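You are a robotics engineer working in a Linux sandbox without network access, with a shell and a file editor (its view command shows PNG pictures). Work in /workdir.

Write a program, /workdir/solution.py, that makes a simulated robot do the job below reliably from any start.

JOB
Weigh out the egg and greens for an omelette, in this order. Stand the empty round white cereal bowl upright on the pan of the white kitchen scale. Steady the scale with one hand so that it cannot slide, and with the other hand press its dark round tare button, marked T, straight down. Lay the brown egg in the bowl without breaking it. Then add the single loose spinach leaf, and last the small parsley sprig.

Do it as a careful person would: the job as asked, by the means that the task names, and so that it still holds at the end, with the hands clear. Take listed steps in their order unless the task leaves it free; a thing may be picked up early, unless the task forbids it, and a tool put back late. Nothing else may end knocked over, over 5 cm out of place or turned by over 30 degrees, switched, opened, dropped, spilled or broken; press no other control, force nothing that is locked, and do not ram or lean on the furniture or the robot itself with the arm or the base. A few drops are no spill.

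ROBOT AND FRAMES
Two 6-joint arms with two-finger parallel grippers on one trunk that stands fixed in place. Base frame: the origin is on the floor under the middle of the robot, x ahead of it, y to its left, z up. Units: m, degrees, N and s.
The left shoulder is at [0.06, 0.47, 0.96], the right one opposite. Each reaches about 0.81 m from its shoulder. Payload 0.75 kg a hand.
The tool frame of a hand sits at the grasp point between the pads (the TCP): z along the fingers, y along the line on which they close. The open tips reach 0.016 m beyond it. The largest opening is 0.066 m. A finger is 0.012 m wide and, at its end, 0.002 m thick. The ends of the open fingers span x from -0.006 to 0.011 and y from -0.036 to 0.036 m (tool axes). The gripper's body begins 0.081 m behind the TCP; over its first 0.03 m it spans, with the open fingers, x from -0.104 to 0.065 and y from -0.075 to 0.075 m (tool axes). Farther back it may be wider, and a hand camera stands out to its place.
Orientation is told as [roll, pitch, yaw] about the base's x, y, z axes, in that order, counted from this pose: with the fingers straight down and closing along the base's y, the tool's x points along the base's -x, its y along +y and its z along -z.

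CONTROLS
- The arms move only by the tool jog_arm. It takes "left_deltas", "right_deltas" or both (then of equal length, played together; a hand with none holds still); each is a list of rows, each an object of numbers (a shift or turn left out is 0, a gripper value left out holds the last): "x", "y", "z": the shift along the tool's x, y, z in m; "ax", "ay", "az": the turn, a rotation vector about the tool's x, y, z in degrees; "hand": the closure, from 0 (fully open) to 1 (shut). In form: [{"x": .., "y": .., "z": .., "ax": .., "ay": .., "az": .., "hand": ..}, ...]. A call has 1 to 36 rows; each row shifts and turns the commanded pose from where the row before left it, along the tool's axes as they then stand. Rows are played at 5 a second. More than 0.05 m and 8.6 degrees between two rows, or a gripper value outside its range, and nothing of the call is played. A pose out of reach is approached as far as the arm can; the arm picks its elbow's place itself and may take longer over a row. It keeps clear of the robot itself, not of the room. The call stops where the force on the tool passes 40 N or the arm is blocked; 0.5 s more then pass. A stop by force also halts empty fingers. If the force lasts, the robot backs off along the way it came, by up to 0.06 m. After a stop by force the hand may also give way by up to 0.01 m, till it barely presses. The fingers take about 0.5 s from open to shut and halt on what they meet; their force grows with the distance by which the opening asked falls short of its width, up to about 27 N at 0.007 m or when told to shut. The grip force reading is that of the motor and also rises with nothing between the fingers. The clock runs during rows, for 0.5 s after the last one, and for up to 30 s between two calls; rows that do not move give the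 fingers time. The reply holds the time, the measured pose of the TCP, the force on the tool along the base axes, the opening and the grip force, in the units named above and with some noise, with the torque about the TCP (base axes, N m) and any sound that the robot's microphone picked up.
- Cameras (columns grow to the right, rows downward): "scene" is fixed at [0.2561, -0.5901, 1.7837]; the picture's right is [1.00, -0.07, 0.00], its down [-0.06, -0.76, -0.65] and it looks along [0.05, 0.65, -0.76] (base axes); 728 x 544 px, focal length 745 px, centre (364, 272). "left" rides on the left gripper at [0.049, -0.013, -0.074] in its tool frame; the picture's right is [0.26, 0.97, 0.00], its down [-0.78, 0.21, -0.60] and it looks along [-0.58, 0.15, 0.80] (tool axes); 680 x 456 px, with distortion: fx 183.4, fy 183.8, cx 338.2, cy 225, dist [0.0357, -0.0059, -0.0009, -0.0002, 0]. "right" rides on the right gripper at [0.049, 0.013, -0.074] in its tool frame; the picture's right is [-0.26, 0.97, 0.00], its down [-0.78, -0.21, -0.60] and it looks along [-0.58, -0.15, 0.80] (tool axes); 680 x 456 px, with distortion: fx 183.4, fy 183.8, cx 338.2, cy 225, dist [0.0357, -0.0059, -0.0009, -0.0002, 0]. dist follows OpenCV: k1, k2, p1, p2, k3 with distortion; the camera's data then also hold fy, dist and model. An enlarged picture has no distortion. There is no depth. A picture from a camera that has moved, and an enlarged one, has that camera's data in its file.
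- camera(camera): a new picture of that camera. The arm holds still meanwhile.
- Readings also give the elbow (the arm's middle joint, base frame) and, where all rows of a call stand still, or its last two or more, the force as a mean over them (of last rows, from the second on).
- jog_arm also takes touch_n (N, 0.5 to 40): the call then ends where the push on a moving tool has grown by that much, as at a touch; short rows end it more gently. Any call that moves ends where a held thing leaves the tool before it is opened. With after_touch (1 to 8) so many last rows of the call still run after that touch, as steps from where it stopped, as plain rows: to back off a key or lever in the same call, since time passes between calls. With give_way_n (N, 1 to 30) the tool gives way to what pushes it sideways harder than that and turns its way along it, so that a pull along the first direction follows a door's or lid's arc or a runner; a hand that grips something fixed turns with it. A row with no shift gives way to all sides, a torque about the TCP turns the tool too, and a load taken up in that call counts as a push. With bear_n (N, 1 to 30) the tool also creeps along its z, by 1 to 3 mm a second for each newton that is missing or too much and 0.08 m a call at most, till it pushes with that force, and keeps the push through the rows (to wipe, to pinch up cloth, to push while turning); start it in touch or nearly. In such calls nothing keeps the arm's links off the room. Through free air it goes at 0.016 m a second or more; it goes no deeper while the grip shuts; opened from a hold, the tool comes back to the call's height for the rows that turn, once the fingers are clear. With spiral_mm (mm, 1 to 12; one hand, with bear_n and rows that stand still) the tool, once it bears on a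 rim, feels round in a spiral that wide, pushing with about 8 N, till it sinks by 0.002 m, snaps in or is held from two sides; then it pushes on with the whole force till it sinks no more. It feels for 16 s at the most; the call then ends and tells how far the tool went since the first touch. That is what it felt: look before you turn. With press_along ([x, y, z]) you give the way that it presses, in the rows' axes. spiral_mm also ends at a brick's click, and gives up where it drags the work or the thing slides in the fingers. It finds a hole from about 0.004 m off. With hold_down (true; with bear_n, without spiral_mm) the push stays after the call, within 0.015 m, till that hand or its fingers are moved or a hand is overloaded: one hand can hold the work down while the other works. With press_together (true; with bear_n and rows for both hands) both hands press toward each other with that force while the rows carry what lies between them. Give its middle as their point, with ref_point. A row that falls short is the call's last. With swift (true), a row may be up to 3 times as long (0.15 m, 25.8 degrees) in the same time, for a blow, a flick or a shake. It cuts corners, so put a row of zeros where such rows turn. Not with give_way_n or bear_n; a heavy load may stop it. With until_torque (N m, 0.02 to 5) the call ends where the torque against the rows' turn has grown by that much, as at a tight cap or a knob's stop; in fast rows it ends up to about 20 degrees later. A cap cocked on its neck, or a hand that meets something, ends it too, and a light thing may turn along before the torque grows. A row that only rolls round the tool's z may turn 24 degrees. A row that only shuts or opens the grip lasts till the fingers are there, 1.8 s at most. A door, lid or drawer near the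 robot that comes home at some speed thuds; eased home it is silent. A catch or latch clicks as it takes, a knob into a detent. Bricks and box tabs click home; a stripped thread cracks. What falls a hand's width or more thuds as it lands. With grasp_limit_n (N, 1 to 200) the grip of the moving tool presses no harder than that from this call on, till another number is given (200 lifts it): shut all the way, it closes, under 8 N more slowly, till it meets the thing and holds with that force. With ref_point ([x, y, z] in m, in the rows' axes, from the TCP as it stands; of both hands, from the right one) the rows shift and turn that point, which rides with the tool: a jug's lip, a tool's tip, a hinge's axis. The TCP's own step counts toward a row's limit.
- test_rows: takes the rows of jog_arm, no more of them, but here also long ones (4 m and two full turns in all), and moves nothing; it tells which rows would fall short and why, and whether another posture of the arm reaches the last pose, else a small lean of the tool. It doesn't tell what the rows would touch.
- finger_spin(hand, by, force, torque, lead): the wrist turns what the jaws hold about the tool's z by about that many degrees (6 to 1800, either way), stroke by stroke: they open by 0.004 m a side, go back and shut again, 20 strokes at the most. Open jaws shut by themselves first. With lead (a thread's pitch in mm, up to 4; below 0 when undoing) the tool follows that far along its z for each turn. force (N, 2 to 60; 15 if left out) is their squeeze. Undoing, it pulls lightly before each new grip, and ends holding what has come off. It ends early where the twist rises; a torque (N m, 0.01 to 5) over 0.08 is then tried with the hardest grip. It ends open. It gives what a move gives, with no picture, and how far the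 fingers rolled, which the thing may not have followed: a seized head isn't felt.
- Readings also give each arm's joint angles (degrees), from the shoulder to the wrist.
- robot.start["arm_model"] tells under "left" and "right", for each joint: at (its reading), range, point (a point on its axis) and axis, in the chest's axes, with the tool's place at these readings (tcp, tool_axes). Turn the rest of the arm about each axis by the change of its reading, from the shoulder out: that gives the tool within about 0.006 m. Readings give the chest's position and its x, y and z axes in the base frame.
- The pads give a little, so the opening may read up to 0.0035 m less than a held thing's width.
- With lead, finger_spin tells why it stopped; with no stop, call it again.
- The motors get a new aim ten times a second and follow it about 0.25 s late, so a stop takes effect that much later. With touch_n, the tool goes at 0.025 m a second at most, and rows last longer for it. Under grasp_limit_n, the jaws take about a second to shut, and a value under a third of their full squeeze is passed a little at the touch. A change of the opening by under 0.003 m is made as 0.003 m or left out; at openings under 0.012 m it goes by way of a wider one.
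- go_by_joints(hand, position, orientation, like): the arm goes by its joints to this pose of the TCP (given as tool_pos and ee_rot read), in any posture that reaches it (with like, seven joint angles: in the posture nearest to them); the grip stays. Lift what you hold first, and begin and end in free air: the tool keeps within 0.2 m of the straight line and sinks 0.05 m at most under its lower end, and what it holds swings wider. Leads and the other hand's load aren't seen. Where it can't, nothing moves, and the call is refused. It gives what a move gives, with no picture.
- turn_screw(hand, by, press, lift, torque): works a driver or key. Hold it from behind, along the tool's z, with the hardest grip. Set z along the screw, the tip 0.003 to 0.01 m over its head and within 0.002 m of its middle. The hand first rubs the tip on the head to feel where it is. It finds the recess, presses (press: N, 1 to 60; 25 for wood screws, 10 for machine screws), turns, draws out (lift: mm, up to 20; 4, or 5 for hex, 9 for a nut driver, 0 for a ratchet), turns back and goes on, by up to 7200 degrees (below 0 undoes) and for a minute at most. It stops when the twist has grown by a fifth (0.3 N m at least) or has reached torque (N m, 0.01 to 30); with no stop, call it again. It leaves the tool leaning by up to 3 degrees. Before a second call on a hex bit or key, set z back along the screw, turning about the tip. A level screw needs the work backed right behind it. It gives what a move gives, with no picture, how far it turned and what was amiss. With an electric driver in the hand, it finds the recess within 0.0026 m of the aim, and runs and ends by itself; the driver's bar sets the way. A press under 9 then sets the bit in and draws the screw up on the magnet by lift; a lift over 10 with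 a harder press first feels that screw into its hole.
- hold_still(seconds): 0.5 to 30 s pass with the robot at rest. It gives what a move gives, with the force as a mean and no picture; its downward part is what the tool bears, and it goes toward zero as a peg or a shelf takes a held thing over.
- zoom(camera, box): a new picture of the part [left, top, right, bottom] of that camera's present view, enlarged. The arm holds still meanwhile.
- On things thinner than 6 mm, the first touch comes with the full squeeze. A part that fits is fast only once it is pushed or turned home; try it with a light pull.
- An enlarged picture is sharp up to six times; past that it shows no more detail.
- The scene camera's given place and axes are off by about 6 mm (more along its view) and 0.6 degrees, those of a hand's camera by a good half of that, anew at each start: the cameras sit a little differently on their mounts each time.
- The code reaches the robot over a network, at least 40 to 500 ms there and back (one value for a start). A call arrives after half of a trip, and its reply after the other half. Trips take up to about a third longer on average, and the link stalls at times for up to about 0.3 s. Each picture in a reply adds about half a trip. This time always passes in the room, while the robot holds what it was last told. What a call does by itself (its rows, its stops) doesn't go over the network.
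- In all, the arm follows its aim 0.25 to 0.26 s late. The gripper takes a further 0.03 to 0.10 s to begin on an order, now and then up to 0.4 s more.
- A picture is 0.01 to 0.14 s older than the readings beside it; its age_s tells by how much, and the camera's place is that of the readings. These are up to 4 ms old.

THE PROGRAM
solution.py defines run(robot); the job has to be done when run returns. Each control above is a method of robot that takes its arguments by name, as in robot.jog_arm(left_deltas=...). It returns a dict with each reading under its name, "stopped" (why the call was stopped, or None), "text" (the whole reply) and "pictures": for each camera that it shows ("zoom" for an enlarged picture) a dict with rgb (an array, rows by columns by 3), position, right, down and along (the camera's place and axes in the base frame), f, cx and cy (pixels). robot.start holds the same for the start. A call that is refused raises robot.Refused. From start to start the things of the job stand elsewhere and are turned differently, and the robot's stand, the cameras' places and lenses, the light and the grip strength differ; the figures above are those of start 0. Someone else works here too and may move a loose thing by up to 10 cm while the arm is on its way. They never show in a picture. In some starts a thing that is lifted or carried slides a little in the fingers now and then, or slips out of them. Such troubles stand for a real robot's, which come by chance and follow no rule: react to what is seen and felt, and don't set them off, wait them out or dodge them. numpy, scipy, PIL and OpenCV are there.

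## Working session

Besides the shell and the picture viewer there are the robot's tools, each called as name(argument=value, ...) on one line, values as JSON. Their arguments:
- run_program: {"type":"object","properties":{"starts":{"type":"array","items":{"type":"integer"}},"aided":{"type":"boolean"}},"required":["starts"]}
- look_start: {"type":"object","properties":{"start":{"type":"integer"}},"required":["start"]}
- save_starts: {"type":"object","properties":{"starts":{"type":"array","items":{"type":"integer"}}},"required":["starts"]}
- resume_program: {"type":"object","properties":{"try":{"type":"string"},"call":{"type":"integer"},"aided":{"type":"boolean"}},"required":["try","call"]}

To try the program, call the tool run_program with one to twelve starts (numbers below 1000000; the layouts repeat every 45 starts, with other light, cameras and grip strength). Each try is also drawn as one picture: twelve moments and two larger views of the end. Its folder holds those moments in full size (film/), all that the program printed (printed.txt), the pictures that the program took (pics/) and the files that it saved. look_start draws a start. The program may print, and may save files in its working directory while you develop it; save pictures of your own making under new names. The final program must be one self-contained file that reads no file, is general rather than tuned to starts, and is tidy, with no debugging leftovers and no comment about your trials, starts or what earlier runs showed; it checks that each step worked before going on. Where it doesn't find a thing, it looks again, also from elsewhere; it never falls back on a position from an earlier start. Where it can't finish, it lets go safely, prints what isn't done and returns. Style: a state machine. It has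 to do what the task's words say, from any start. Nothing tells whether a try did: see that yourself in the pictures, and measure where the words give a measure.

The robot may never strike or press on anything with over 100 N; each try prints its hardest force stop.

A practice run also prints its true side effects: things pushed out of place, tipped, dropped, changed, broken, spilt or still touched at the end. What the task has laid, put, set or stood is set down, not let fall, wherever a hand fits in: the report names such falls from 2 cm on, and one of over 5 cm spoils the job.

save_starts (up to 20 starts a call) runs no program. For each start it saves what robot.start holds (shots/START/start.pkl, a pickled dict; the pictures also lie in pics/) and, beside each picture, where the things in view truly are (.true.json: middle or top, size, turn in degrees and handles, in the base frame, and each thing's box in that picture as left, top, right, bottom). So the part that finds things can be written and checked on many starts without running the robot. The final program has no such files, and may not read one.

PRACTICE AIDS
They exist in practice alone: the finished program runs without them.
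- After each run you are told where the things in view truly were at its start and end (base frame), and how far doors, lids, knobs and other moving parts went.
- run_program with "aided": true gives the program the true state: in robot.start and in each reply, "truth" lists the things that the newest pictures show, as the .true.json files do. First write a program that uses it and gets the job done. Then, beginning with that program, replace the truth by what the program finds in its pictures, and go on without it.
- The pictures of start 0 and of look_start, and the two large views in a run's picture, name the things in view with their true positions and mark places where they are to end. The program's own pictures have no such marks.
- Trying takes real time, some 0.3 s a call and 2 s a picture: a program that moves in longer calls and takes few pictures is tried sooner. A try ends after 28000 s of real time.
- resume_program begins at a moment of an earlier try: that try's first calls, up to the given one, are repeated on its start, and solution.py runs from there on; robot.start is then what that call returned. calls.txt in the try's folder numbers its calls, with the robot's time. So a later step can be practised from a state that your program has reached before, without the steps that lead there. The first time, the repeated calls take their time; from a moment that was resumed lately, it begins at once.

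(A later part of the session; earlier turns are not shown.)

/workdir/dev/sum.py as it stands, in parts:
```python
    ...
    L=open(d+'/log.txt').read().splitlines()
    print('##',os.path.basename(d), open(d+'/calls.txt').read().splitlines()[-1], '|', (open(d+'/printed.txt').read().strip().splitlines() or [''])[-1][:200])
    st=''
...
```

View /tmp/a.png

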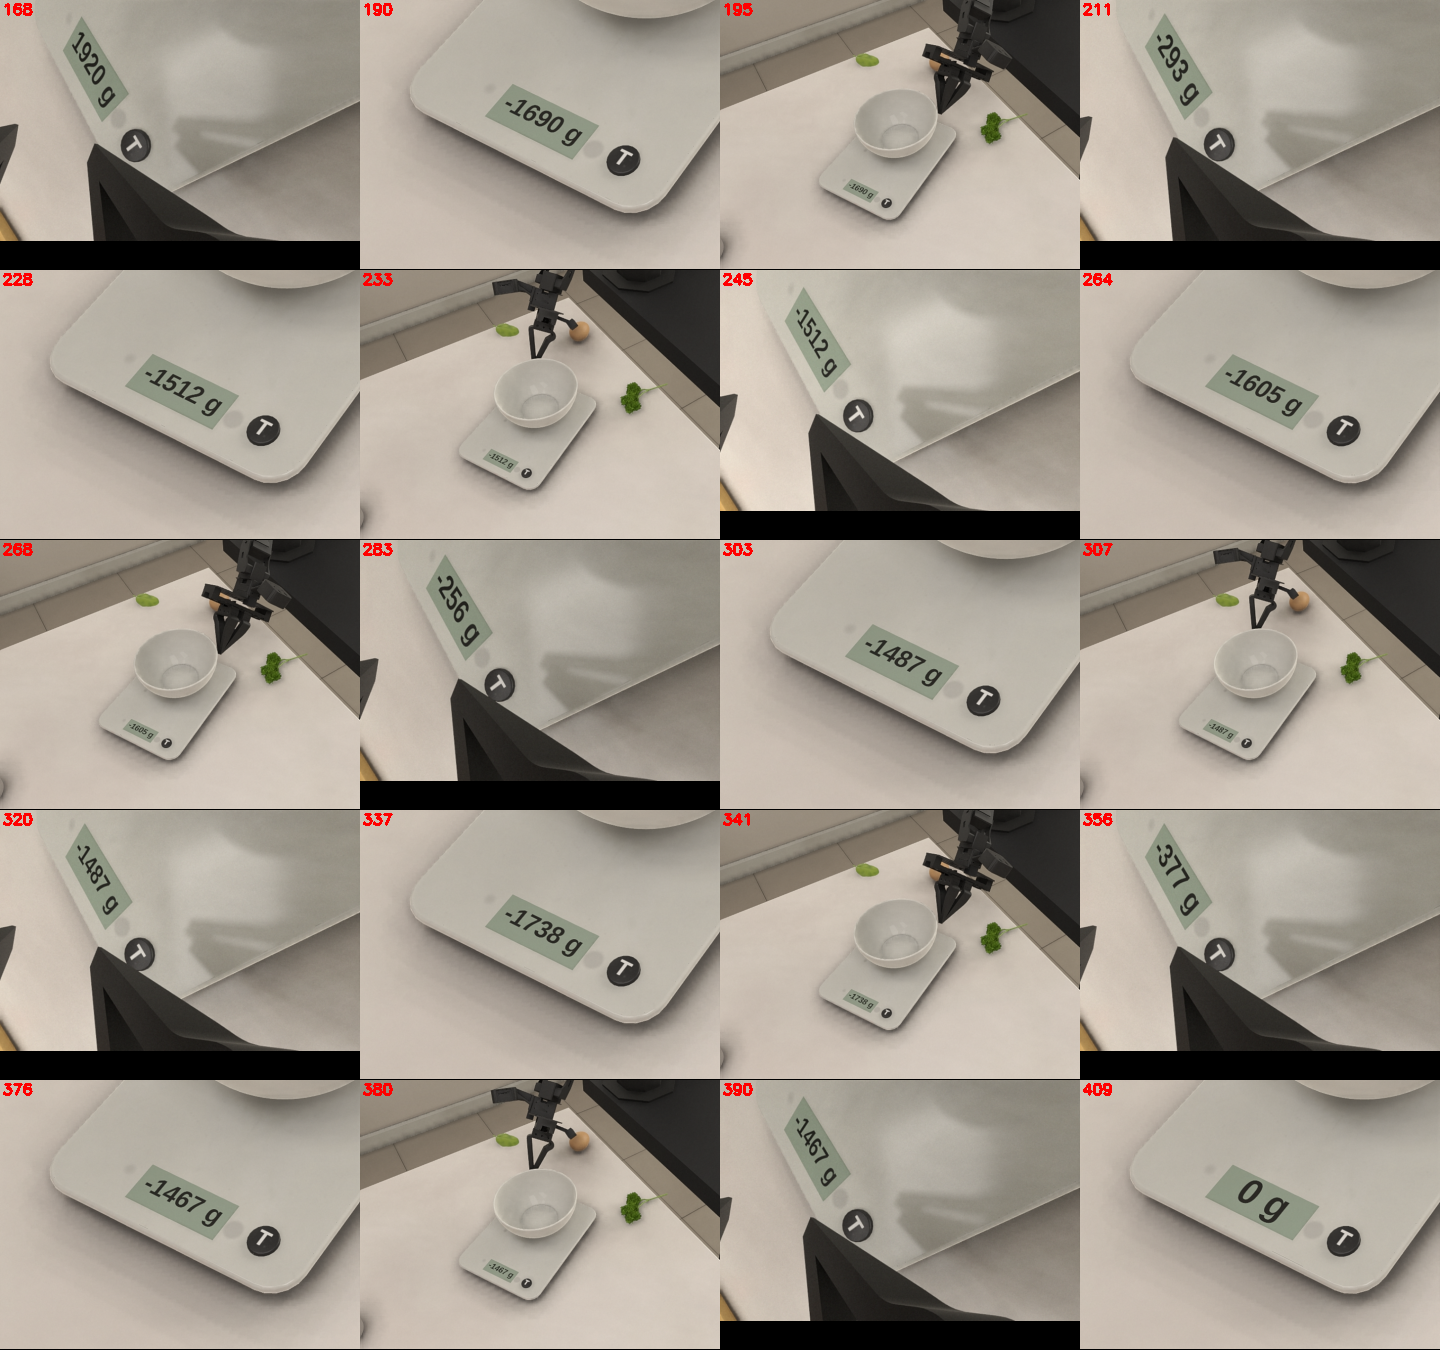

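```bash
cd /workdir && grep -H "While\|Not done" runs/0[4-7]*/printed.txt | sed 's/runs\///; s/\/printed.txt//' | grep -v "no longer where" | awk -F: '{k=$1" |"$2":"$3":"$4; c[k]++} END{for(k in c) print k, "x"c[k]}' | sort | cut -c1-190 | grep -v "^04[5-9]\|^05[0-3]\|^05[5-9]\|^06[4-8]" | head -80; echo; grep -l "show zero" runs/*/printed.txt
```

```text
040_start202 |While adding the spinach leaf: the right arm was stopped in row 4 (right hand): the held thing left the tool. x1
040_start204 |While adding the parsley sprig: the left arm was stopped in row 35 (left hand): the held thing left the tool. x1
040_start211 |While taring the scale: the scale does not show zero.: x1
041_start219 |While laying the egg in the bowl: the right arm was stopped in row 1 (right hand): the force on the tool passed its limit at 40 N (the readings are from after the stop). x1
043_start237 |While adding the parsley sprig: the left arm was stopped in row 5 (left hand): the held thing left the tool. x1
043_start237 |While adding the spinach leaf: the left arm was stopped in row 17 (left hand): the held thing left the tool. x1
043_start237 |While adding the spinach leaf: the left arm was stopped in row 3 (left hand): the held thing left the tool. x2
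043_start238 |While adding the spinach leaf: the right arm was stopped in row 1 (right hand): the held thing left the tool. x1
043_start238 |While adding the spinach leaf: the right arm was stopped in row 4 (right hand): the held thing left the tool. x8
043_start238 |While adding the spinach leaf: the right arm was stopped in row 5 (right hand): the held thing left the tool. x1
043_start245 |While adding the parsley sprig: the right arm was stopped in row 31 (right hand): the held thing left the tool. x1
044_start238 |While adding the spinach leaf: the right arm was stopped in row 4 (right hand): the held thing left the tool. x3
044_start238 |While adding the spinach leaf: the right arm was stopped in row 5 (right hand): the held thing left the tool. x1
054_start193 |While adding the spinach leaf: the right arm was stopped in row 5 (right hand): the held thing left the tool. x1
054_start39 |While adding the parsley sprig: the left arm was stopped in row 3 (left hand): the force on the tool passed its limit at 40 N (the readings are from after the stop). x1
060_start249 |While adding the spinach leaf: the right arm was stopped in row 9 (right hand): the held thing left the tool. x1
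060_start252 |While taring the scale: the scale does not show zero.: x1
060_start254 |While adding the parsley sprig: the left arm was stopped in row 27 (left hand): the held thing left the tool. x1
061_start262 |While adding the parsley sprig: the left arm was stopped in row 3 (left hand): the force on the tool passed its limit at 40 N (the readings are from after the stop). x1
061_start264 |While adding the parsley sprig: the left arm was stopped in row 3 (left hand): the force on the tool passed its limit at 40 N (the readings are from after the stop). x2
061_start264 |While adding the spinach leaf: the right arm was stopped in row 5 (right hand): the held thing left the tool. x1
061_start264 |While laying the egg in the bowl: the right arm was stopped in row 3 (right hand): the force on the tool passed its limit at 40 N (the readings are from after the stop). x1
062_start264 |While laying the egg in the bowl: the right arm was stopped in row 2 (right hand): the force on the tool passed its limit at 40 N (the readings are from after the stop). x1
062_start264 |While laying the egg in the bowl: the right arm was stopped in row 4 (right hand): the force on the tool passed its limit at 40 N (the readings are from after the stop). x1
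063_start272 |While adding the spinach leaf: the right arm was stopped in row 21 (right hand): the held thing left the tool. x1
063_start278 |While adding the parsley sprig: the right arm was stopped in row 16 (right hand): the held thing left the tool. x1
063_start279 |While getting the scale within reach: the scale has been moved.: x4
063_start283 |While adding the parsley sprig: the left arm was stopped in row 4 (left hand): the force on the tool passed its limit at 40 N (the readings are from after the stop). x1
070_start296 |While laying the egg in the bowl: the right arm was stopped in row 4 (right hand): the force on the tool passed its limit at 40 N (the readings are from after the stop). x1
070_start301 |While taring the scale: the scale does not show zero.: x6
070_start304 |While adding the spinach leaf: the left arm was stopped in row 6 (left hand): the held thing left the tool. x1
070_start306 |While adding the spinach leaf: the right arm was stopped in row 8 (right hand): the held thing left the tool. x1

runs/025_start38/printed.txt
runs/031_start83/printed.txt
runs/038_start121/printed.txt
runs/038_start31/printed.txt
runs/040_start211/printed.txt
runs/060_start252/printed.txt
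runs/070_start301/printed.txt
```

```bash
cd /workdir && ls dev; cat src/05_dev.py; grep -H " tare " runs/*/log.txt 2>/dev/null | tail -5 | cut -c1-330; cat src/00_head.py
```

```text
b1.py
b2.py
b3.py
b4.py
b5.py
b6.py
base0.py
bo.py
bo2.py
bowlset.py
bs.py
c1.py
common.py
dr.py
drag.py
e1.py
e10.py
e11.py
e12.py
e13.py
e14.py
e15.py
e16.py
e17.py
e18.py
e2.py
e3.py
e30.py
e31.py
e4.py
e5.py
e6.py
e7.py
e8.py
e9.py
egg.py
endframes.py
eo.py
f1.py
fin.py
fits.pkl
force_slide.py
fstat.py
g1.py
g2.py
g3.py
g4.py
kin.py
l1.py
last.py
leaf.py
leafmap.py
leafmap2.py
lib.py
lint.py
m1.py
m2.py
mont.py
p0.py
p1.py
p10.py
p11.py
p12.py
p13.py
p14.py
p15.py
p16.py
p2.py
p20.py
p21.py
p22.py
p23.py
p24.py
p3.py
p4.py
p5.py
p6.py
p7.py
p8.py
p9.py
pg.py
probe.py
rear.py
rel.py
s1.py
s2.py
s3.py
s4.py
s5.py
s6.py
show.py
slips.py
st.py
st2.py
steady.py
sum.py
t1.py
t2.py
t3.py
t4.py
t5.py
t6.py
t7.py
t8.py
t9.py
tab.py
v1.py
v2.py
view0.py
import pickle as _pickle
np.set_printoptions(suppress=True, linewidth=220, precision=4)
_LOG = []
TRACE_FILE = "log.txt"
def trace(*items):
    def show(v):
        if isinstance(v, (float, np.floating)): return "%.4f" % v
        return str(v)
    line = " ".join(show(v) for v in items)
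    if TRACE_FILE is None: print(line)
    elif TRACE_FILE:
        with open(TRACE_FILE, "a") as f: f.write(line + "\n")


_COUNT = [0]
def dev_keep(view):
    _COUNT[0] += 1
    name = "v%03d" % _COUNT[0]
    if TRACE_FILE:
        cv2.imwrite(name + ".jpg", view.rgb[..., ::-1], [cv2.IMWRITE_JPEG_QUALITY, 95])
        _pickle.dump({k: v for k, v in vars(view).items() if k != "rgb"}, open(name + ".pkl", "wb"))
    return name
_WATCH = [None]
_LAST = {}
def dev_note(arm, reply):
    out = ""
    for t in reply.get("truth", []):
        if t["name"] not in ("cereal bowl", "kitchen scale", "egg", "spinach leaf", "parsley sprig"): continue
        c = np.array(t.get("centre", [0, 0, 0]))
        if t["name"] == _WATCH[0]:
            out = "| %s tilt %s" % (t["centre"], t["tilt"]) + (" yaw %s" % t["yaw"] if t["name"] == "kitchen scale" else "") + out
        if t["name"] not in _LAST: _LAST[t["name"]] = c
        if norm(c - _LAST[t["name"]]) > 0.004:
            if t["name"] != _WATCH[0] or norm(arm.pose.point - c) > 0.11:
                out += " MOVED %s %s->%s" % (t["name"], _LAST[t["name"]].tolist(), c.tolist())
            _LAST[t["name"]] = c
    other = "left" if arm.side == "right" else "right"
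    if reply[other + "_tool_pos"][2] < 0.96: out += " other z %.4f Fz %.1f" % (reply[other + "_tool_pos"][2], reply[other + "_wrist_force"][2])
    return out
def dev_watch(name):
    _WATCH[0] = name
    return name
def dev_say(c):
    if c.arm is None: return "none %.1f" % c.cost
    z = c.pose.axes[:, 2]; q = np.degrees(c.arm.joints_for(c.pose))
    return "%s cost %.1f lean %.0f L %.3f roll %.0f at %s open %.3f %s" % (c.arm.side, c.cost, np.degrees(np.arccos(min(1, -z[2]))), norm(c.pose.point - HAND * z - c.arm.shoulder), q[5], c.pose.point, c.opening, "RELAY" if isinstance(c.detail, Sighting) else c.detail if not isinstance(c.detail, Choice) else "")
"""Weigh out an egg, a spinach leaf and a parsley sprig in a tared bowl.

The scene camera finds the things. Each arm is calibrated against the scale with its own camera,
which then guides every grasp. A state machine works through the steps and checks each of them.
Lengths are in metres and angles in radians unless a name says otherwise.
"""
from dataclasses import dataclass, replace
from enum import Enum, auto
from functools import lru_cache, partial
from itertools import chain, product

import cv2
import numpy as np
from scipy import ndimage
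from scipy.optimize import least_squares
from scipy.spatial import ConvexHull
from scipy.spatial.distance import cdist
from scipy.spatial.transform import Rotation

# ---------------------------------------------------------------- the things

COUNTER = 0.900
WORK_AREA = np.array([[0.17, -0.52], [0.74, 0.56]])

SCALE_TOP = COUNTER + 0.018
SCALE_HALF = np.array([0.110, 0.085])
SCALE_SLAB = 0.0058
# Places on the scale's face: u runs from its middle toward the display, v toward the button's side.
PAN = np.array([-0.018, 0.0])
PAN_HALF = np.array([0.070, 0.073])
BUTTON = np.array([0.0865, 0.055])
BUTTON_RADIUS = 0.009
BUTTON_TOP = SCALE_TOP + 0.003
DISPLAY = np.array([0.087, 0.0])
DISPLAY_HALF = np.array([0.012, 0.030])

BOWL_HEIGHT = 0.068
RIM_RADIUS = 0.074
FOOT_RADIUS = 0.030
BOWL_FLOOR = 0.008
# The middle of the bowl's wall as radius and height above the foot, from the floor to the rim.
BOWL_WALL = np.array([[0.0, 0.0045], [0.030, 0.0045], [0.039, 0.010], [0.050, 0.019], [0.060, 0.0295],
                      [0.066, 0.040], [0.070, 0.052], [0.073, 0.065]])
WALL_HALF = 0.0035


@dataclass(frozen=True)
class Food:
    name: str
    middle: float        # height of its middle over what it lies on
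    half_height: float
    heaped: float        # how high over the bowl's floor it comes to lie on what is there before it
    area: float          # as seen from above
    bite: float          # how far the fingertips reach past its middle
    squeeze: float       # N
    skew: float          # how far from square across it the fingers hold it best
    turn_cost: float     # of gripping it a radian off that
    lean_cost: float     # of the fingers leaning by a radian
    tilt_cost: float     # of one fingertip standing a radian higher than the other
    grips: tuple         # how far from the best place along it it may be taken


EGG = Food("egg", 0.020, 0.021, 0.0, 0.00178, 0.012, 8.0, 0.0, 1.6, 4.0, 12.0, (0.0,))
SPINACH = Food("spinach leaf", 0.005, 0.004, 0.016, 0.00165, 0.003, 2.5, 0.18, 25.0, 45.0, 200.0, (0.0,))
PARSLEY = Food("parsley sprig", 0.019, 0.015, 0.024, 0.00190, 0.013, 4.5, -0.17, 6.0, 4.0, 15.0,
               (-0.032, -0.009, 0.0, 0.009, 0.032))
GREENS = (SPINACH, PARSLEY)
FOODS = (EGG, *GREENS)

# ---------------------------------------------------------------- the robot

SHOULDERS = {"left": np.array([0.06, 0.47, 0.96]), "right": np.array([0.06, -0.47, 0.96])}
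SHOULDER, ELBOW, PITCH = 1, 2, 4
UPPER_ARM = np.array([0.06, 0.0, 0.30])
FOREARM = 0.30
HAND = 0.20
TIP = 0.016
TIP_MIDDLE = 0.0025
TIP_HALF_WIDTH = 0.006
FULL_OPENING = 0.066
FULL_SQUEEZE = 200.0
CAMERA = np.array([0.049, 0.0, -0.074])
FINGERS_DOWN = np.diag([-1.0, 1.0, -1.0])

# ---------------------------------------------------------------- geometry

UP = np.array([0.0, 0.0, 1.0])


def rot_x(angle):
    c, s = np.cos(angle), np.sin(angle)
    return np.array([[1.0, 0.0, 0.0], [0.0, c, -s], [0.0, s, c]])


def rot_y(angle):
    c, s = np.cos(angle), np.sin(angle)
    return np.array([[c, 0.0, s], [0.0, 1.0, 0.0], [-s, 0.0, c]])


def rot_z(angle):
    c, s = np.cos(angle), np.sin(angle)
    return np.array([[c, -s, 0.0], [s, c, 0.0], [0.0, 0.0, 1.0]])


def turn(vector):
    return Rotation.from_rotvec(vector).as_matrix()


def turn_of(matrix):
    return Rotation.from_matrix(matrix).as_rotvec()


def heading(angle):
    return np.stack([np.cos(angle), np.sin(angle)], -1)


def bearing(vector):
    return np.arctan2(vector[1], vector[0])


def wrap(angle):
    return (angle + np.pi) % (2 * np.pi) - np.pi


def at(xy, z):
    """The point or points xy at height z."""
    xy = np.asarray(xy, float)[..., :2]
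    return np.concatenate([xy, np.broadcast_to(z, xy.shape[:-1])[..., None]], -1)


def norm(vector):
    return np.linalg.norm(vector, axis=-1)


def degrees(low, high, step):
    """Angles from low to high degrees, in radians."""
    return np.radians(np.arange(low, high + step / 2, step))


def rings(*radii, count=8):
    """The origin and points on circles about it."""
    spokes = heading(np.arange(count) * 2 * np.pi / count)
    return np.vstack([np.zeros((1, 2))] + [radius * spokes for radius in radii])


def closure(opening):
    return float(np.clip(1 - opening / FULL_OPENING, 0, 1))


class Setback(Exception):
    """A step did not go as planned."""
```

```bash
cd /workdir && python3 - <<'E'
import glob,re,collections
rows=[]
for f in sorted(glob.glob('runs/*/log.txt')):
    run,st=re.match(r'runs/(\d+)_start(\d+)',f).groups()
    if int(run)<30: continue
    L=open(f).read().split('\n')
    for i,l in enumerate(L):
        if l.startswith('tare '):
            k=l.split()[-1]
            rest=L[i+1:]
            end=next((j for j,x in enumerate(rest) if x.startswith('=====')),len(rest))
            seg=rest[:end]
            sd=next((x for x in seg if x.startswith('steady')),'')
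            sb=next((x for x in seg if x.startswith('SETBACK')),'')
            m=re.findall(r'(left|right) cost ([\d.]+) lean (\d+) L ([\d.]+)',l)
            if k in '234': rows.append((int(st)%45,run,st,k,m[-1],sd[:50],sb))
for r in sorted(rows): print(*r)
E
cat dev/rear.py | head -40
```

```text
13 044 238 2 ('right', '5.3', '40', '0.416') steady [ 2.1047  2.0981 -0.8362] 
13 048 13 2 ('right', '3.7', '24', '0.441') steady [ 1.0859 -1.6783  0.3129] 
13 048 238 2 ('right', '4.0', '24', '0.461') steady [ 2.4823  0.4611 -0.3157] 
13 048 58 3 ('right', '4.6', '32', '0.524') steady [ 0.2524 -0.0618 -0.0303] 
13 049 103 3 ('right', '4.2', '32', '0.525') steady [ 0.7269 -1.6883 -1.5156] 
13 049 13 2 ('right', '3.8', '24', '0.441') steady [0.7227 0.2271 0.5086] 
13 049 148 2 ('right', '3.7', '24', '0.440') steady [ 3.0676  1.2114 -0.0782] 
13 049 193 2 ('right', '3.6', '24', '0.436') steady [0.9167 0.8017 0.7514] 
13 049 238 3 ('right', '4.3', '32', '0.532') steady [ 3.2202  2.106  -1.4438] 
13 049 58 3 ('right', '4.6', '32', '0.524') steady [-0.2758  1.6199 -0.0108] 
13 054 13 2 ('right', '3.7', '24', '0.441') steady [ 1.8247 -0.2101  0.024 ] 
13 054 193 2 ('right', '3.6', '24', '0.436') steady [0.7439 0.7031 0.7336] 
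13 054 238 3 ('right', '4.4', '32', '0.532') steady [ 6.3044 -0.8254 -1.1678] 
16 039 106 2 ('right', '3.6', '24', '0.526') steady [2.682  0.4766 1.3329] 
16 048 106 2 ('right', '3.6', '24', '0.529') steady [ 1.5546 -0.7939  1.7464] 
23 030 68 3 ('left', '8.9', '56', '0.542') steady [-0.591  -1.1551 -0.1339] 
23 040 203 2 ('left', '4.6', '32', '0.505') steady [ 1.8781 -0.9716 -0.0678] 
23 054 23 2 ('left', '4.1', '32', '0.491') steady [-1.0617 -1.5593  0.3113] 
25 030 70 2 ('right', '4.0', '32', '0.432') steady [-0.3264  1.0856  1.1487] 
25 032 115 3 ('right', '4.2', '32', '0.567') steady [0.8977 0.4524 0.7485] 
25 040 205 2 ('right', '3.7', '24', '0.470') steady [-0.6247  1.1904  1.7793] 
26 030 71 3 ('left', '3.7', '24', '0.544') steady [ 4.1468 -0.5751  0.2977] 
26 032 116 3 ('left', '3.8', '24', '0.543') steady [ 4.1151 -0.0325  1.201 ] 
26 040 206 3 ('left', '3.8', '24', '0.554') steady [0.1046 0.596  0.5957] 
31 037 76 3 ('right', '4.2', '32', '0.432') steady [0.3253 0.1067 2.0344] 
31 038 121 2 ('right', '4.0', '32', '0.476') steady [ 4.1471 -0.1246  1.5475] SETBACK the scale does not show zero
31 038 121 2 ('right', '6.0', '32', '0.476') steady [ 0.6412 -0.4387  1.2444] 
31 038 121 3 ('right', '4.1', '32', '0.445') steady [ 3.1121 -0.0943  1.6019] SETBACK the scale does not show zero
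31 038 31 2 ('right', '4.2', '32', '0.476') steady [2.9215 1.6477 1.4654] SETBACK the scale does not show zero
31 038 31 3 ('right', '4.5', '32', '0.450') steady [-2.0674 -1.1239  1.1968] 
31 039 166 2 ('right', '4.0', '32', '0.469') steady [-0.3122 -2.2819  1.4392] 
31 039 76 2 ('right', '4.0', '32', '0.475') steady [ 1.741  -1.0824  2.0554] 
31 040 211 3 ('right', '5.5', '40', '0.434') steady [3.7118 2.9907 0.7563] SETBACK the scale does not show zero
31 040 211 3 ('right', '7.5', '40', '0.434') steady [2.831  1.5249 0.8153] 
32 030 77 2 ('right', '4.1', '24', '0.421') steady [ 2.5378  2.6141 -0.0168] 
32 039 122 2 ('right', '3.8', '24', '0.410') steady [-0.3525 -1.0427  2.0728] 
32 041 212 2 ('right', '3.5', '16', '0.426') steady [1.8545 0.2608 0.1923] 
38 031 83 2 ('right', '4.0', '24', '0.350') steady [2.1624 2.8026 1.968 ] SETBACK the scale does not show zero
38 031 83 3 ('right', '4.2', '32', '0.420') steady [1.5556 0.8397 2.3741] 
38 039 128 2 ('right', '3.8', '24', '0.352') steady [0.8975 2.8662 1.1059] 
38 041 218 2 ('right', '3.7', '24', '0.350') steady [ 1.567  -1.5743  1.5359] 
38 054 38 2 ('right', '3.7', '24', '0.361') steady [3.4879 1.5253 2.258 ] 
40 031 85 2 ('right', '3.7', '24', '0.435') steady [2.4391 2.0636 1.6914] 
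40 039 130 2 ('right', '3.7', '24', '0.423') steady [-0.2001  0.2423  1.6841] 
40 041 220 2 ('right', '3.7', '24', '0.436') steady [1.6346 1.7493 2.2889] 
40 054 130 2 ('right', '3.7', '24', '0.423') steady [0.7965 1.9748 1.7558] 
44 031 89 2 ('right', '4.1', '32', '0.552') steady [0.0783 3.1007 1.9829] 
44 032 134 2 ('right', '4.1', '32', '0.563') steady [ 0.8479 -1.0984  0.1706] 
import re,glob,sys,numpy as np
rows=[]
for f in sorted(glob.glob('/workdir/runs/%s*/log.txt'%sys.argv[1])):
    ang=None;idx=None;off=None
    L=open(f).read().splitlines()
    for i,l in enumerate(L):
        m=re.match(r'scale \(Scale\(.*angle=(?:np.float64\()?([-0-9.e]+)',l)
        if m: ang=float(m.group(1))
        if l.startswith('tare') and l.split()[-1].isdigit(): idx=int(l.split()[-1]); tl=l
        if l.startswith('steady [') and idx is not None and idx>=2:
            o=np.array([float(x) for x in l[8:-1].split()])
            bad=''
            for k in L[i:]:
                if k.startswith('====='): break
                if 'SETBACK' in k: bad=k
            print(f.split('/')[-2],idx,'du %.1f dz %.1f'%(o[0]*np.cos(ang)+o[1]*np.sin(ang),o[2]),re.findall(r'lean (\d+)',tl)[1],bad)
```

```bash
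cd /workdir && sed -n 50,155p src/30_plan.py; sed -n 72,195p src/20_arm.py
```

```text
def in_hand(pose, balls):
    return np.c_[pose.local(balls[:, :3]), balls[:, 3]]


def lowest_tip(axes):
    """The point of the shut fingertips, in tool axes, that first meets a level surface."""
    corners = np.array([[TIP_MIDDLE + x * TIP_HALF_WIDTH, y * 0.002, TIP] for x, y in product((-1, 1), repeat=2)])
    heights = corners @ axes[2]
    return np.average(corners, 0, np.exp((heights.min() - heights) / 0.0007))


@dataclass
class Room:
    """What stands on the counter.

    The fingertips may touch whatever is no higher than floor. The bowl counts as larger by berth.
    """
    scale: Scale
    bowl: np.ndarray
    balls: np.ndarray
    floor: float = COUNTER
    berth: float = 0.0

    def also(self, balls):
        return replace(self, balls=np.vstack([self.balls, balls]))

    def distance(self, points, tips=False):
        beyond = np.concatenate([np.abs(self.scale.local(points)) - SCALE_HALF, points[..., 2:] - SCALE_TOP], -1)
        scale = norm(np.maximum(beyond, 0)) + np.minimum(beyond.max(-1), 0)
        distance = np.minimum(points[..., 2] - COUNTER + tips, scale + tips * (self.floor >= SCALE_TOP))
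        if self.bowl is not None:
            offset = points - self.bowl
            radius, height = np.clip(np.rint([1000 * norm(offset[..., :2]), 1000 * offset[..., 2]]), 0, 139).astype(int)
            distance = np.minimum(distance, wall_distances()[radius, height] - self.berth)
        if len(self.balls):
            flat = points.reshape(-1, 3)
            gaps = (cdist(flat, self.balls[:, :3]) - self.balls[:, 3]).min(1)
            distance = np.minimum(distance, gaps.reshape(distance.shape))
        return distance

    def gap(self, balls, tips=False):
        return np.min(self.distance(balls[..., :3], tips) - balls[..., 3], -1)

    def clearance(self, pose, opening, touching=True):
        local = gripper_surface(round(1000 * opening), 0.007 if touching else 0.012)
        points = pose.carry(local)
        top = max(SCALE_TOP + BOWL_HEIGHT, np.max(self.balls[:, 2] + self.balls[:, 3], initial=0.0))
        near = points[:, 2] < top + 0.04
        return np.min(self.distance(points[near], touching & (local[near, 2] > TIP - 0.025)), initial=0.04)

    def crowding(self, pose, opening):
        """The cost of coming down to the pose so near to other things."""
        least = ROOMY
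        for height in (0.0, 0.02, 0.045, 0.07):
            least = min(least, self.clearance(pose.shifted(height * UP), opening))
            if least < 0.001:
                return np.inf
        return ((ROOMY - least) / 0.005) ** 2


# ---------------------------------------------------------------- choosing poses

@dataclass
class Choice:
    """A pose for an arm, the opening with which it goes there, and what speaks against it."""
    cost: float
    arm: Arm = None
    pose: Pose = None
    opening: float = 0.0
    detail: object = None

    def __bool__(self):
        return bool(self.cost < WORST_COST)


def cheapest(choices):
    return min(choices, key=lambda choice: choice.cost, default=Choice(np.inf))


def strain(arm, points, axes, laden=False):
    """The cost of stretching the arm to the poses."""
    stretch = norm(points - HAND * axes[..., 2] - arm.shoulder - arm.shift)
    easy, unit, most = (0.555, 0.011, 0.587) if laden else (0.56, 0.02, 0.605)
    return np.where(stretch < most, (np.maximum(stretch - easy, 0) / unit) ** 2.5, np.inf)


def choose(arm, room, points, axes, costs, openings, further=None, laden=False):
    """The cheapest pose that the arm reaches with room for its hand; its detail is its index."""
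    costs = costs + strain(arm, points, axes, laden)
    openings = np.broadcast_to(openings, costs.shape)
    best = Choice(WORST_COST)
    for k in np.argsort(costs):
        if costs[k] >= best.cost - 0.05:
            break
        pose = Pose(points[k], axes[k])
        if not arm.reaches(pose):
            continue
        cost = costs[k] + room.crowding(pose, openings[k])
        if further and cost < best.cost:
            cost += further(k, pose)
        if cost < best.cost:
            best = Choice(cost, arm, pose, float(openings[k]), k)
    return best

# ---------------------------------------------------------------- an arm

class Arm:
    """Moves one arm in true coordinates: corrects its readings and takes up its joints' friction.

    Things are approached and left by the shoulder alone. At the counter's height that is a
    vertical move, and no other joint has to turn round on the way.
    """

    # How far a command must lead each joint to move it.
    DRAG = np.radians([0.15, 1.0, 0.35, 0.2, 0.25, 0.2])
    JOINT_LOW = np.radians([-150, -85, 25, -150, 15, -168])
    JOINT_HIGH = np.radians([150, 66, 160, 150, 123, 168])
    # With a straighter elbow, the friction of shoulder and elbow together reads like a collision.
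    STRETCHED = np.radians(49)

    def __init__(self, robot, side):
        self.robot, self.side, self.shoulder = robot, side, SHOULDERS[side]
        self.mount, self.clicks = None, 0
        self.forget()
        self.drag, self.lead = self.DRAG.copy(), np.zeros(6)
        self.take(robot.start)
        self.home = inverse(side, Pose(self.shoulder + [0.26, 0.0, 0.19], FINGERS_DOWN))

    def take(self, reply):
        self.read = read_pose(reply, self.side)
        self.joints = inverse(self.side, self.read)
        self.opening = reply[f"{self.side}_opening"]
        self.borne = reply[f"{self.side}_wrist_force"][2]
        self.clicks += "click" in str(reply.get("heard", ""))

    @property
    def pose(self):
        return self.pose_at(self.joints)

    def pose_at(self, joints):
        return forward(self.side, joints + self.offsets).shifted(self.shift)

    def joints_for(self, pose):
        return inverse(self.side, pose.shifted(-self.shift)) - self.offsets

    def reaches(self, pose):
        joints = self.joints_for(pose)
        return bool(np.all((joints > self.JOINT_LOW) & (joints < self.JOINT_HIGH)))

    def outward(self, xy):
        return bearing(xy[:2] - self.shoulder[:2])

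    def distance(self, xy):
        return norm(np.asarray(xy)[..., :2] - self.shoulder[:2])

    def raised(self, joints, height):
        return joints - np.eye(6)[SHOULDER] * height / self.distance(self.pose_at(joints).point)

    def over(self, pose, height):
        return self.raised(self.joints_for(pose), height)

    def folded(self, joints):
        """Joint positions that lead from these to an unstretched arm, by the shoulder and then by the elbow."""
        bend = self.STRETCHED - joints[ELBOW]
        if bend < np.radians(1):
            return [joints]
        corner = joints - bend / 2 * (np.eye(6)[SHOULDER] - np.eye(6)[PITCH])
        return [joints, np.minimum(corner, self.JOINT_HIGH), corner + bend * (np.eye(6)[ELBOW] - np.eye(6)[PITCH])]

    def viewpoint(self, target, distance, lean=0.0, swerve=0.0):
        """Joints with which the camera sees the target from the distance, as steeply as the arm can."""
        toward = self.outward(target) + swerve
        sight = CAMERA + distance * rot_y(np.radians(-7))[:, 2]
        for lean in np.arange(lean, np.radians(62), np.radians(3)):
            axes = tool_axes(toward, lean)
            joints = self.joints_for(Pose(target - axes @ sight, axes))
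            if joints[ELBOW] > self.STRETCHED and joints[PITCH] < self.JOINT_HIGH[PITCH]:
                break
        return self.folded(joints)[-1]

    # ---- moving

    def jog(self, rows, **options):
        for first in range(0, len(rows), 36):
            reply = self.robot.jog_arm(**{f"{self.side}_deltas": rows[first:first + 36]}, **options)
            self.take(reply)
            trace("  jog", self.side, reply["time"], len(rows), self.pose.point, "L %.3f" % norm(arm_points(self.side, self.joints)[1] - self.shoulder), "F %.0f" % norm(reply[self.side + "_wrist_force"]), reply[self.side + "_wrist_force"][2], "o", self.opening, reply.get("heard") or "", "STOP " + reply["stopped"][:230] if reply["stopped"] else "", dev_note(self, reply))
            if reply["stopped"]:
                self.lead = np.zeros(6)
                raise Setback(f"the {self.side} arm was " + reply["stopped"].split(";")[0])

    def follow(self, path, opening=None, check=None):
        """Go through the joint positions, one for each row, with the command leading them as needed.

        With a check, the arm stops to make it after every second position.
        """
        joints, rows, before = self.joints, [], np.clip(self.lead / self.drag, -1, 1)
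        command = forward(self.side, joints + self.lead)
        for count, target in enumerate(np.clip(path, self.JOINT_LOW, self.JOINT_HIGH)):
            if check and rows and count % 2 == 0:
                self.jog(rows)
                check()
                rows = []
            self.lead = np.clip(self.lead + 4 * (target - joints), -self.drag, self.drag)
            if target[ELBOW] < self.STRETCHED:
                pair = [SHOULDER, ELBOW]
                self.lead[pair] *= np.abs(target - joints)[pair] > 1e-4
            joints, goal = target, forward(self.side, target + self.lead)
            rows += rows_between(command, goal)
            command = goal
        if opening is not None:
            rows[-min(3, len(rows)) if opening > self.opening else 0]["hand"] = closure(opening)
        self.jog(rows)
        if np.max(np.abs(joints - self.joints)) > np.radians(6):
            raise Setback(f"the {self.side} arm did not get where it was sent")
        # What a joint falls short by after it has turned round tells its drag.
        after = self.lead / self.drag
        lesson = (np.abs(after - before) > 1.9) * after * (joints - self.joints)
        self.drag = np.clip(self.drag + 0.3 * lesson, 0.5 * self.DRAG, 1.8 * self.DRAG)
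        self.lead = after * self.drag
        trace("     miss", np.degrees(joints - self.joints).round(2), "drag", np.degrees(self.drag).round(2), after.round(1))

    def paced(self, corners, step):
        """Joint positions for the rows of a way through the corners that begins and ends gently."""
        poses = [self.pose_at(joints) for joints in corners]
        gaps = np.array([a.gap(b) for a, b in zip(poses, poses[1:])])
        rows = np.r_[0.0, np.cumsum(np.max(gaps / [step, np.radians(250 * step)], 1) + 1e-9)]
        shares = np.linspace(0, 1, int(rows[-1]) + 3)[1:]
```

```bash
cd /workdir && sed -n 100,338p src/40_job.py; sed -n 283,430p src/10_vision.py; cat build.py
```

```text
    def bowl_on_pan(self):
        return self.bowl is not None and norm(self.scale.local(self.bowl) - PAN) < 0.038

    def in_bowl(self, food):
        return food in self.foods and self.foods[food].floor not in (COUNTER, SCALE_TOP)

    def spot_scale(self, view, area, slack=0.006):
        """Tell whether the view shows the scale; note its place if that differs by more than the view may err."""
        found = find_scale(view, area, self.bowl, self.scale)
        trace("scale", found)
        fixed = norm(view.position - self.first_view.position) < 0.01
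        least, error = (0.5, slack) if fixed else (0.4, slack + 0.016)
        if not found or found[1] < least:
            return False
        if self.scale is None or norm(found[0].place(BUTTON) - self.scale.place(BUTTON)) > error:
            self.scale = found[0]
        return True

    def spot_bowl(self, view, area, least=0.35):
        """Note the bowl's place if the view shows it; tell whether it does."""
        finds = [(find_bowl(view, area, floor), floor) for floor in (COUNTER, SCALE_TOP)]
        finds = [(found[1], at(found[0], floor)) for found, floor in finds
                 if found and self.floor_at(found[0]) == floor]
        strength, foot = max(finds, key=lambda find: find[0], default=(0.0, None))
        trace("bowl", finds)
        if strength > least:
            self.bowl = foot
        return strength > least

    def spot_food(self, view, food, area):
        """Note the food's place if the view shows it; tell whether it does."""
        step = max(0.0007, np.max(area[1] - area[0]) / 900)
        expected = self.foods[food].floor if food in self.foods else COUNTER
        seen = find_food(view, food, area, expected, step)
        if seen:
            point = at(seen.xy, expected + food.middle)
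            floor = self.floor_at(view.slide(point, SCALE_TOP + food.middle))
            if self.bowl is not None:
                through_rim = view.slide(point, self.bowl[2] + BOWL_HEIGHT)
                if norm(through_rim[:2] - self.bowl[:2]) < RIM_RADIUS:
                    floor = self.floor_in_bowl(food)
            if floor != expected:
                seen = find_food(view, food, around(view.slide(point, floor + food.middle), 0.07), floor, 0.0007)
        trace("food", food.name, seen and (seen.xy, round(np.degrees(seen.angle)), round(seen.length, 3), round(seen.width, 3), seen.whole, seen.floor))
        if seen:
            self.foods[food] = seen
        return seen is not None

    def spot(self, view, thing, area):
        return self.spot_bowl(view, area) if thing == BOWL else self.spot_food(view, thing, area)

    def where(self, thing):
        if thing == BOWL:
            return None if self.bowl is None else self.bowl + 0.05 * UP
        return at(self.foods[thing].xy, self.foods[thing].floor) if thing in self.foods else None

    def glance(self, area):
        """The scene camera's view of the area, wherever the arms are."""
        box = self.first_view.box(at(list(product(*area.T)), SCALE_TOP))
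        view = View(self.robot.zoom(camera="scene", box=box)["pictures"]["zoom"])
        trace("  look scene", dev_keep(view))
        return view

    def scene_view(self, area=WORK_AREA):
        self.send_home(*self.arms)
        return self.glance(area)

    def scale_moved(self, arm):
        """Whether the scene camera, or else the hand's, shows that the scale has been moved; if so, note where to."""
        scale, area = self.scale, around(self.scale.place(BUTTON), 0.13)
        if not self.spot_scale(self.glance(around(scale.xy, 0.24)), area):
            self.spot_scale(arm.look(scale.xy, 0.24), area)
        return self.scale is not scale

    # ---- moving

    def move(self, arm, joints, opening=None):
        if self.scale is None:
            arm.glide(joints, 0.028)
        elif not self.hold or self.hold.grasp.arm is not arm:
            travel(arm, joints, self.room(), opening=opening)
        elif self.step == BOWL:
            # A bowl that slides in the fingers hangs low enough to sweep the scale along, so it goes in short stages.
            travel(arm, joints, self.room(BOWL), self.hold.load, step=0.012, check=self.check_hold)
        else:
            travel(arm, joints, self.room(self.step), self.hold.load, step=0.018)

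    def send_home(self, *arms):
        for arm in arms:
            if norm(arm.joints - arm.home) > np.radians(8):
                self.move(arm, arm.home)

    def bring(self, arm, joints, opening=None):
        """Take the arm, with what it holds, to the joint position while the other one keeps away."""
        self.send_home(self.other(arm))
        self.active = arm
        self.move(arm, joints, opening)

    def view_from_above(self, arm, target, distance, reach, **stance):
        self.bring(arm, arm.viewpoint(target, distance, **stance), FULL_OPENING)
        return arm.look(target, reach, target[2])

    def nearest(self, xy):
        return min(self.arms, key=lambda arm: arm.distance(xy) - 0.08 * (arm is self.active))

    # ---- states

    def survey(self):
        """Find the scale, and with it whatever else is in view."""
        scale = self.scale
        for view in chain([self.first_view], self.wide_views()) if scale is None else [self.scene_view()]:
            if self.spot_scale(view, WORK_AREA):
                break
        if self.scale is None:
            self.tries[self.step] += 2
            raise Setback("the scale is not in sight")
        if scale is not None and self.scale is not scale:
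            for arm in self.arms:
                arm.forget()
            raise Setback("the scale has been moved")
        for thing in (BOWL, *FOODS):
            self.spot(view, thing, WORK_AREA)
        # The counter is convex, so it holds everything between the things that lie on it.
        covered = [self.scale.corners()[:, :2]] + [seen.outline for seen in self.foods.values()]
        if self.bowl is not None:
            covered.append(self.bowl[:2] + rings(FOOT_RADIUS))
        self.hull = ConvexHull(np.vstack(covered))
        return State.NEXT if self.calibrated() else State.CALIBRATE

    def calibrate(self):
        """Let each hand look at the scale until two looks agree on how its readings are off."""
        looks = ((0.36, 24, 0), (0.27, 0, 0), (0.31, 10, 20), (0.31, 10, -20), (0.40, 15, 0), (0.42, 24, 15))
        for arm in self.arms[::-1]:
            for distance, lean, swerve in looks:
                if len(arm.sightings) >= 2:
                    break
                if arm.mount is None and not arm.sightings:
                    arm.measure_mount()
                target = at(self.scale.place(0.35 * BUTTON), SCALE_TOP)
                self.bring(arm, arm.viewpoint(target, distance, np.radians(lean), np.radians(swerve)), FULL_OPENING)
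                if arm.mount is None:
                    arm.measure_mount()
                arm.calibrate(self.scale, self.bowl)
            if len(arm.sightings) < 2:
                arm.forget()
                raise Setback(f"the {arm.side} hand did not see the scale where it was expected")
        return State.SURVEY

    def next_step(self):
        if not self.bowl_on_pan():
            self.done.discard(BOWL)
        for self.step in STEPS:
            if self.step not in self.done:
                return {READY: State.SHOVE, TARE: State.TARE}.get(self.step, State.LOOK)
        return State.LEAVE

    def shove(self):
        """If the hands could hardly tare the scale where it stands, slide it a little way."""
        if self.tries[READY]:
            self.track_scale(self.scene_view(), WORK_AREA)
        cost = taring_cost(self.arms, self.room(), self.foods.values())
        push = cost > BEARABLE_TARE_COST and plan_shove(self.arms, self.room(), self.foods.values(), self.shoved)
        trace("taring cost", cost, self.shoved, dev_watch("kitchen scale"))
        if not push or push.cost > cost or self.tries[READY] > MOST_TRIES / 2:
            self.done.add(READY)
            return State.NEXT
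        arm, stride = push.arm, 0.005 * push.detail / norm(push.detail)
        self.tries[READY] += 1
        self.bring(arm, arm.over(push.pose, 0.06), 0.0)
        for heights in ((0.035,), (0.012, 0.0)):
            if self.scale_moved(arm):
                raise Setback("the scale has been moved")
            arm.descend(push.pose, heights)
        for count in range(3, int(norm(push.detail) / norm(stride)) + 4):
            arm.glide(arm.joints_for(push.pose.shifted(count * stride)), 0.006)
            tracked = self.track_scale(self.glance(around(self.scale.xy, 0.24)), around(self.scale.place(BUTTON), 0.13))
            trace("leeway", leeway_used(self.shoved))
            if not tracked or leeway_used(self.shoved) > 0.96:
                break
        arm.glide(arm.joints_for(arm.pose.shifted(-3 * stride)), 0.006)
        arm.rise(0.09)
        return State.SHOVE

    def track_scale(self, view, area):
        """Add up how far the hand has slid the scale; tell whether the view shows it where that may have taken it."""
        before = self.scale
        seen = self.spot_scale(view, area, 0.0)
        way = displacement(before, self.scale)
        tracked = seen and leeway_used(way) < 0.5
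        self.shoved += tracked * way
        return tracked

    def wide_views(self):
        yield self.scene_view()
        for arm, y in product(self.arms, (0.0, 0.25)):
            yield self.view_from_above(arm, np.array([0.44, np.sign(arm.shoulder[1]) * y, COUNTER]), 0.38, 0.3)

    def views_of(self, thing):
        """Views that may show the thing and the areas to search in them, the likeliest first."""
        place = self.where(thing)
        if place is not None:
            arm = self.nearest(place)
            yield self.view_from_above(arm, place, 0.23, 0.15), around(place, 0.13)
            yield self.view_from_above(arm, place, 0.34, 0.24), around(place, 0.22)
        for view in self.wide_views():
            yield view, WORK_AREA

    def check_bowl(self, view):
        """Note where the view shows the bowl; only a clear match is believed far from where it stood."""
        bowl = self.bowl
        if not (np.all(view.shows(bowl, 40)) and self.spot_bowl(view, around(bowl, 0.03))):
            self.spot_bowl(view, around(bowl, 0.16), 0.52)
        if norm(self.bowl - bowl) > 0.03:
            raise Setback("the bowl has been moved")

    def look(self):
        """Find the thing of the present step, and see whether it is where it belongs."""
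        thing = self.step
        for view, area in self.views_of(thing):
            if self.bowl_on_pan():
                self.spot_scale(view, around(self.scale.place(BUTTON), 0.10))
            if thing in FOODS:
                self.check_bowl(view)
            if self.spot(view, thing, area):
                break
        else:
            self.tries[thing] += 2
            raise Setback("it is not in sight")
        if not (self.bowl_on_pan() if thing == BOWL else self.in_bowl(thing)):
            return State.PICK
        if thing is SPINACH:
            # The leaf may have pushed the egg aside, or it may cover it.
            egg = find_food(view, EGG, around(self.bowl, 0.09), self.floor_in_bowl(EGG))
            trace("egg again", egg and (egg.xy, egg.whole))
            if egg and egg.whole:
                self.foods[EGG] = egg
        self.done.add(thing)
        return State.NEXT



class ScaleFit:
    """Fits the scale's edges to a view. A pose is the middle of its face and a rotation vector."""

    POINTS, NORMALS, KINDS = scale_edges()

    def __init__(self, view, angle, bowl=None):
        self.view, self.base, self.bowl = view, rot_z(angle), bowl
        rgb = np.log(view.rgb.astype(np.float32) + 8)
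        self.light = blur(rgb.mean(-1), 0.9)
        self.green = blur(rgb[..., 1] - rgb[..., 0], 1.2)
        white = np.percentile(self.light, 90)
        dark = morph(self.light < white - 0.8, cv2.MORPH_OPEN, 2)
        labels, _ = ndimage.label(dark)
        border = np.concatenate([labels[0], labels[-1], labels[:, 0], labels[:, -1]])
        coloured = blur(rgb[..., :2].max(-1) - rgb[..., 2], 1.2) > 0.4
        self.covered = morph(np.isin(labels, border[border > 0]) | coloured, cv2.MORPH_DILATE, 4).astype(np.float32)

    def edges(self, pose):
        axes = turn(pose[3:]) @ self.base
        points, normals = self.POINTS @ axes.T + pose[:3], self.NORMALS @ axes.T
        facing = np.sum((self.view.position - points) * normals, -1) > 0
        rise = np.where(self.KINDS == "button", np.where(facing, 0.0, BUTTON_TOP - SCALE_TOP),
                        np.where((self.KINDS == "outline") & facing, -SCALE_SLAB, 0.0))
        return points + rise[:, None] * axes[:, 2], normals

    def search(self, pose, reach):
        """For each edge point its pixel and direction, how far off the likeliest edge is and its strength."""
        points, normals = self.edges(pose)
        pixels = self.view.project(points)
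        along = self.view.project(points + 0.001 * np.cross(UP, normals)) - pixels
        across = along[:, ::-1] * [1, -1] / (norm(along)[:, None] + 1e-9)
        across *= np.sign(np.sum((self.view.project(points + 0.001 * normals) - pixels) * across, -1))[:, None]
        offsets = np.arange(-reach - 1, reach + 1.1, 0.5)
        line = pixels[:, None] + offsets[None, :, None] * across[:, None]
        light, green = (v[:, 4:] - v[:, :-4] for v in (sample(self.light, line), sample(self.green, line)))
        kinds = self.KINDS[:, None]
        strength = np.where(kinds == "outline", -0.6 * light - 2 * green,
                            np.where(kinds == "display", 0.3 * np.clip(light, -0.3, 0.1) - 2 * green, 0.4 * light))
        offsets = offsets[2:-2]
        best = np.argmax(strength * np.exp(-0.3 * (offsets / reach) ** 2), 1)
        clear = sample(self.covered, line, 1.0).max(1) < 0.5
        if self.bowl is not None:
            clear &= ~behind_bowl(self.view.position, points, self.bowl)
        return pixels, across, offsets[best], strength[np.arange(len(best)), best] * clear

    def score(self, pose, reach=0.001):
        """The share of the edges that are found within reach of where the pose puts them."""
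        return np.mean(np.clip(self.search(pose, self.in_pixels(pose, reach))[3] / 0.04, 0, 1))

    def in_pixels(self, pose, length):
        depth = max((pose[:3] - self.view.position) @ self.view.axes[2], 0.05)
        return max(1.5, round(2 * length * self.view.focal[0] / depth) / 2)

    def refine(self, pose, slack, reaches):
        """The fitted pose and its covariance. slack tells how far each of its numbers may stray; 0 pins it."""
        basis = np.diag(slack)[:, slack > 0]
        values = np.zeros(basis.shape[1])
        for length in reaches:
            reach = self.in_pixels(pose, length)
            pixels, across, offset, strength = self.search(pose + basis @ values, reach)
            weight = np.clip(strength / 0.03, 0, 1) * (strength > 0.008)
            target = pixels + across * offset[:, None]

            def residuals(v):
                miss = np.sum((self.view.project(self.edges(pose + basis @ v)[0]) - target) * across, -1)
                return np.concatenate([miss * weight, 0.5 * v])

            result = least_squares(residuals, values, loss="cauchy", f_scale=reach / 3, max_nfev=8)
            values = result.x
        # Neighbouring edge points err together, so each counts as known to a few pixels only.
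        information = result.jac.T @ result.jac / 2.5 ** 2 + 0.01 * np.eye(len(values))
        return pose + basis @ values, basis @ np.linalg.inv(information) @ basis.T


def dark_spots(plan):
    """How dark the plan is against its surroundings, and the button-like spots in it, best first."""
    white = blur(cv2.morphologyEx(blur(plan.light, 1.0), cv2.MORPH_CLOSE, disc(18)), 4.0)
    dark = (np.clip(1 - plan.light / (white + 1e-3), 0, 1) * (plan.colour < 0.2) * ~plan.hidden).astype(np.float32)
    radius = norm(np.stack(np.meshgrid(*[np.arange(-17, 18)] * 2), -1))
    spot, ring = radius < 8, (radius > 13) & (radius < 17)
    match = cv2.filter2D(dark, -1, (spot / spot.sum() - 1.5 * ring / ring.sum()).astype(np.float32))
    peaks = (match == ndimage.maximum_filter(match, 21)) & (match > 0.2)
    return dark, sorted(zip(plan.xy[peaks], match[peaks]), key=lambda pair: -pair[1])


def guesses_by_button(plan):
    """Poses of the scale that a dark round button with a display beside it suggests, best first."""
    dark, spots = dark_spots(plan)
    edge, outward = box_edges(DISPLAY - BUTTON, DISPLAY_HALF, 0.005, 0.005)
    tint = np.clip(plan.greenness, -0.2, 0.2) * (plan.colour < 0.2) * 3 + np.minimum(dark, 0.25)
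    angles = np.radians(np.arange(0, 360, 2.0))
    turns = np.stack([rot_z(a)[:2, :2].T for a in angles])
    guesses = []
    for xy, match in spots:
        inside, outside = (plan.pick(tint, xy + (edge + d * outward) @ turns) for d in (-0.004, 0.005))
        contrast = np.clip(inside - outside, -0.3, 0.3).mean(1)
        k = np.argmax(contrast)
        if contrast[k] > 0.06:
            guesses.append((contrast[k] + 0.3 * match, Scale(xy - BUTTON @ turns[k], angles[k])))
    return [scale for _, scale in sorted(guesses, key=lambda guess: -guess[0])[:3]]


def guesses_by_display(plan):
    """Poses of the scale that a pale green patch of the display's size suggests."""
    glass = (plan.greenness > 0.06) & (plan.colour < 0.24) & ~plan.hidden
    labels, count = ndimage.label(morph(morph(glass, cv2.MORPH_CLOSE, 5), cv2.MORPH_OPEN, 4))
    for label in range(1, count + 1):
        patch = plan.xy[labels == label]
        if 0.7 < len(patch) * plan.step ** 2 / np.prod(2 * DISPLAY_HALF) < 1.4:
            across = bearing(np.linalg.eigh(np.cov(patch.T))[1][:, 0])
            for angle in (across, across + np.pi):
                yield Scale(patch.mean(0) - rot_z(angle)[:2, :2] @ DISPLAY, angle)


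def find_scale(view, area, bowl=None, known=None):
    """The scale, lying flat with its button or display within the area, and the strength of the match; or None."""
    plan = Plan(view, area, SCALE_TOP + 0.001)
    best = None
    for guess in chain([known] if known else [], guesses_by_button(plan), guesses_by_display(plan)):
        fit = ScaleFit(view, guess.angle, bowl)
        # Its height is left free, since a camera that is nearer or farther than given changes its apparent size.
        pose, _ = fit.refine(np.r_[guess.xy, SCALE_TOP, 0, 0, 0], np.array([0.01, 0.01, 0.01, 0, 0, 0.1]),
                             (0.008, 0.005, 0.003, 0.0015))
        score = fit.score(pose)
        if best is None or score > best[1]:
            best = Scale(view.slide(pose[:3], SCALE_TOP)[:2], guess.angle + pose[5]), score
    return best


def sight_scale(view, scale, bowl=None):
    """Where the known scale seems to be in a view whose camera may be some degrees off.

    Gives the pose, its covariance and the strength of the match.
    """
    fit = ScaleFit(view, scale.angle, bowl)
    middle, button = at(scale.xy, SCALE_TOP), at(scale.place(BUTTON), SCALE_TOP + 0.001)
    starts = [np.r_[middle, 0, 0, 0]]
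    for xy, _ in dark_spots(Plan(view, around(button, 0.11), button[2]))[1][:3]:
        expected, seen = (ray / norm(ray) for ray in (button - view.position, at(xy, button[2]) - view.position))
        swings = [turn(seen * roll) @ turn(np.cross(expected, seen)) for roll in np.radians(np.arange(-10, 11, 2))]
        poses = [np.r_[view.position + swing @ (middle - view.position), turn_of(swing)] for swing in swings]
        starts += sorted(poses, key=lambda pose: -fit.score(pose, 0.004))[:2]
    slack = np.array([0.015, 0.015, 0.015, 0.05, 0.05, 0.05])
    fits = [fit.refine(start, slack, (0.008, 0.005, 0.003, 0.002, 0.0015)) for start in starts]
    return max(((pose, covariance, fit.score(pose)) for pose, covariance in fits), key=lambda result: result[2])

import glob,sys,re
final='final' in sys.argv
extra=[a for a in sys.argv[1:] if a.endswith('.py')]
parts=[]
for f in sorted(glob.glob('/workdir/src/*.py'))+extra:
    if final and 'dev' in f.split('/')[-1]: continue
    t=open(f).read()
    if final: t=''.join(l for l in t.splitlines(True) if not l.lstrip().startswith('trace('))
    parts.append(t.rstrip('\n')+'\n')
open('/workdir/solution.py','w').write('\n\n'.join(parts))
compile(open('/workdir/solution.py').read(),'solution.py','exec')
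print('built',sum(p.count('\n') for p in parts),'lines')
```

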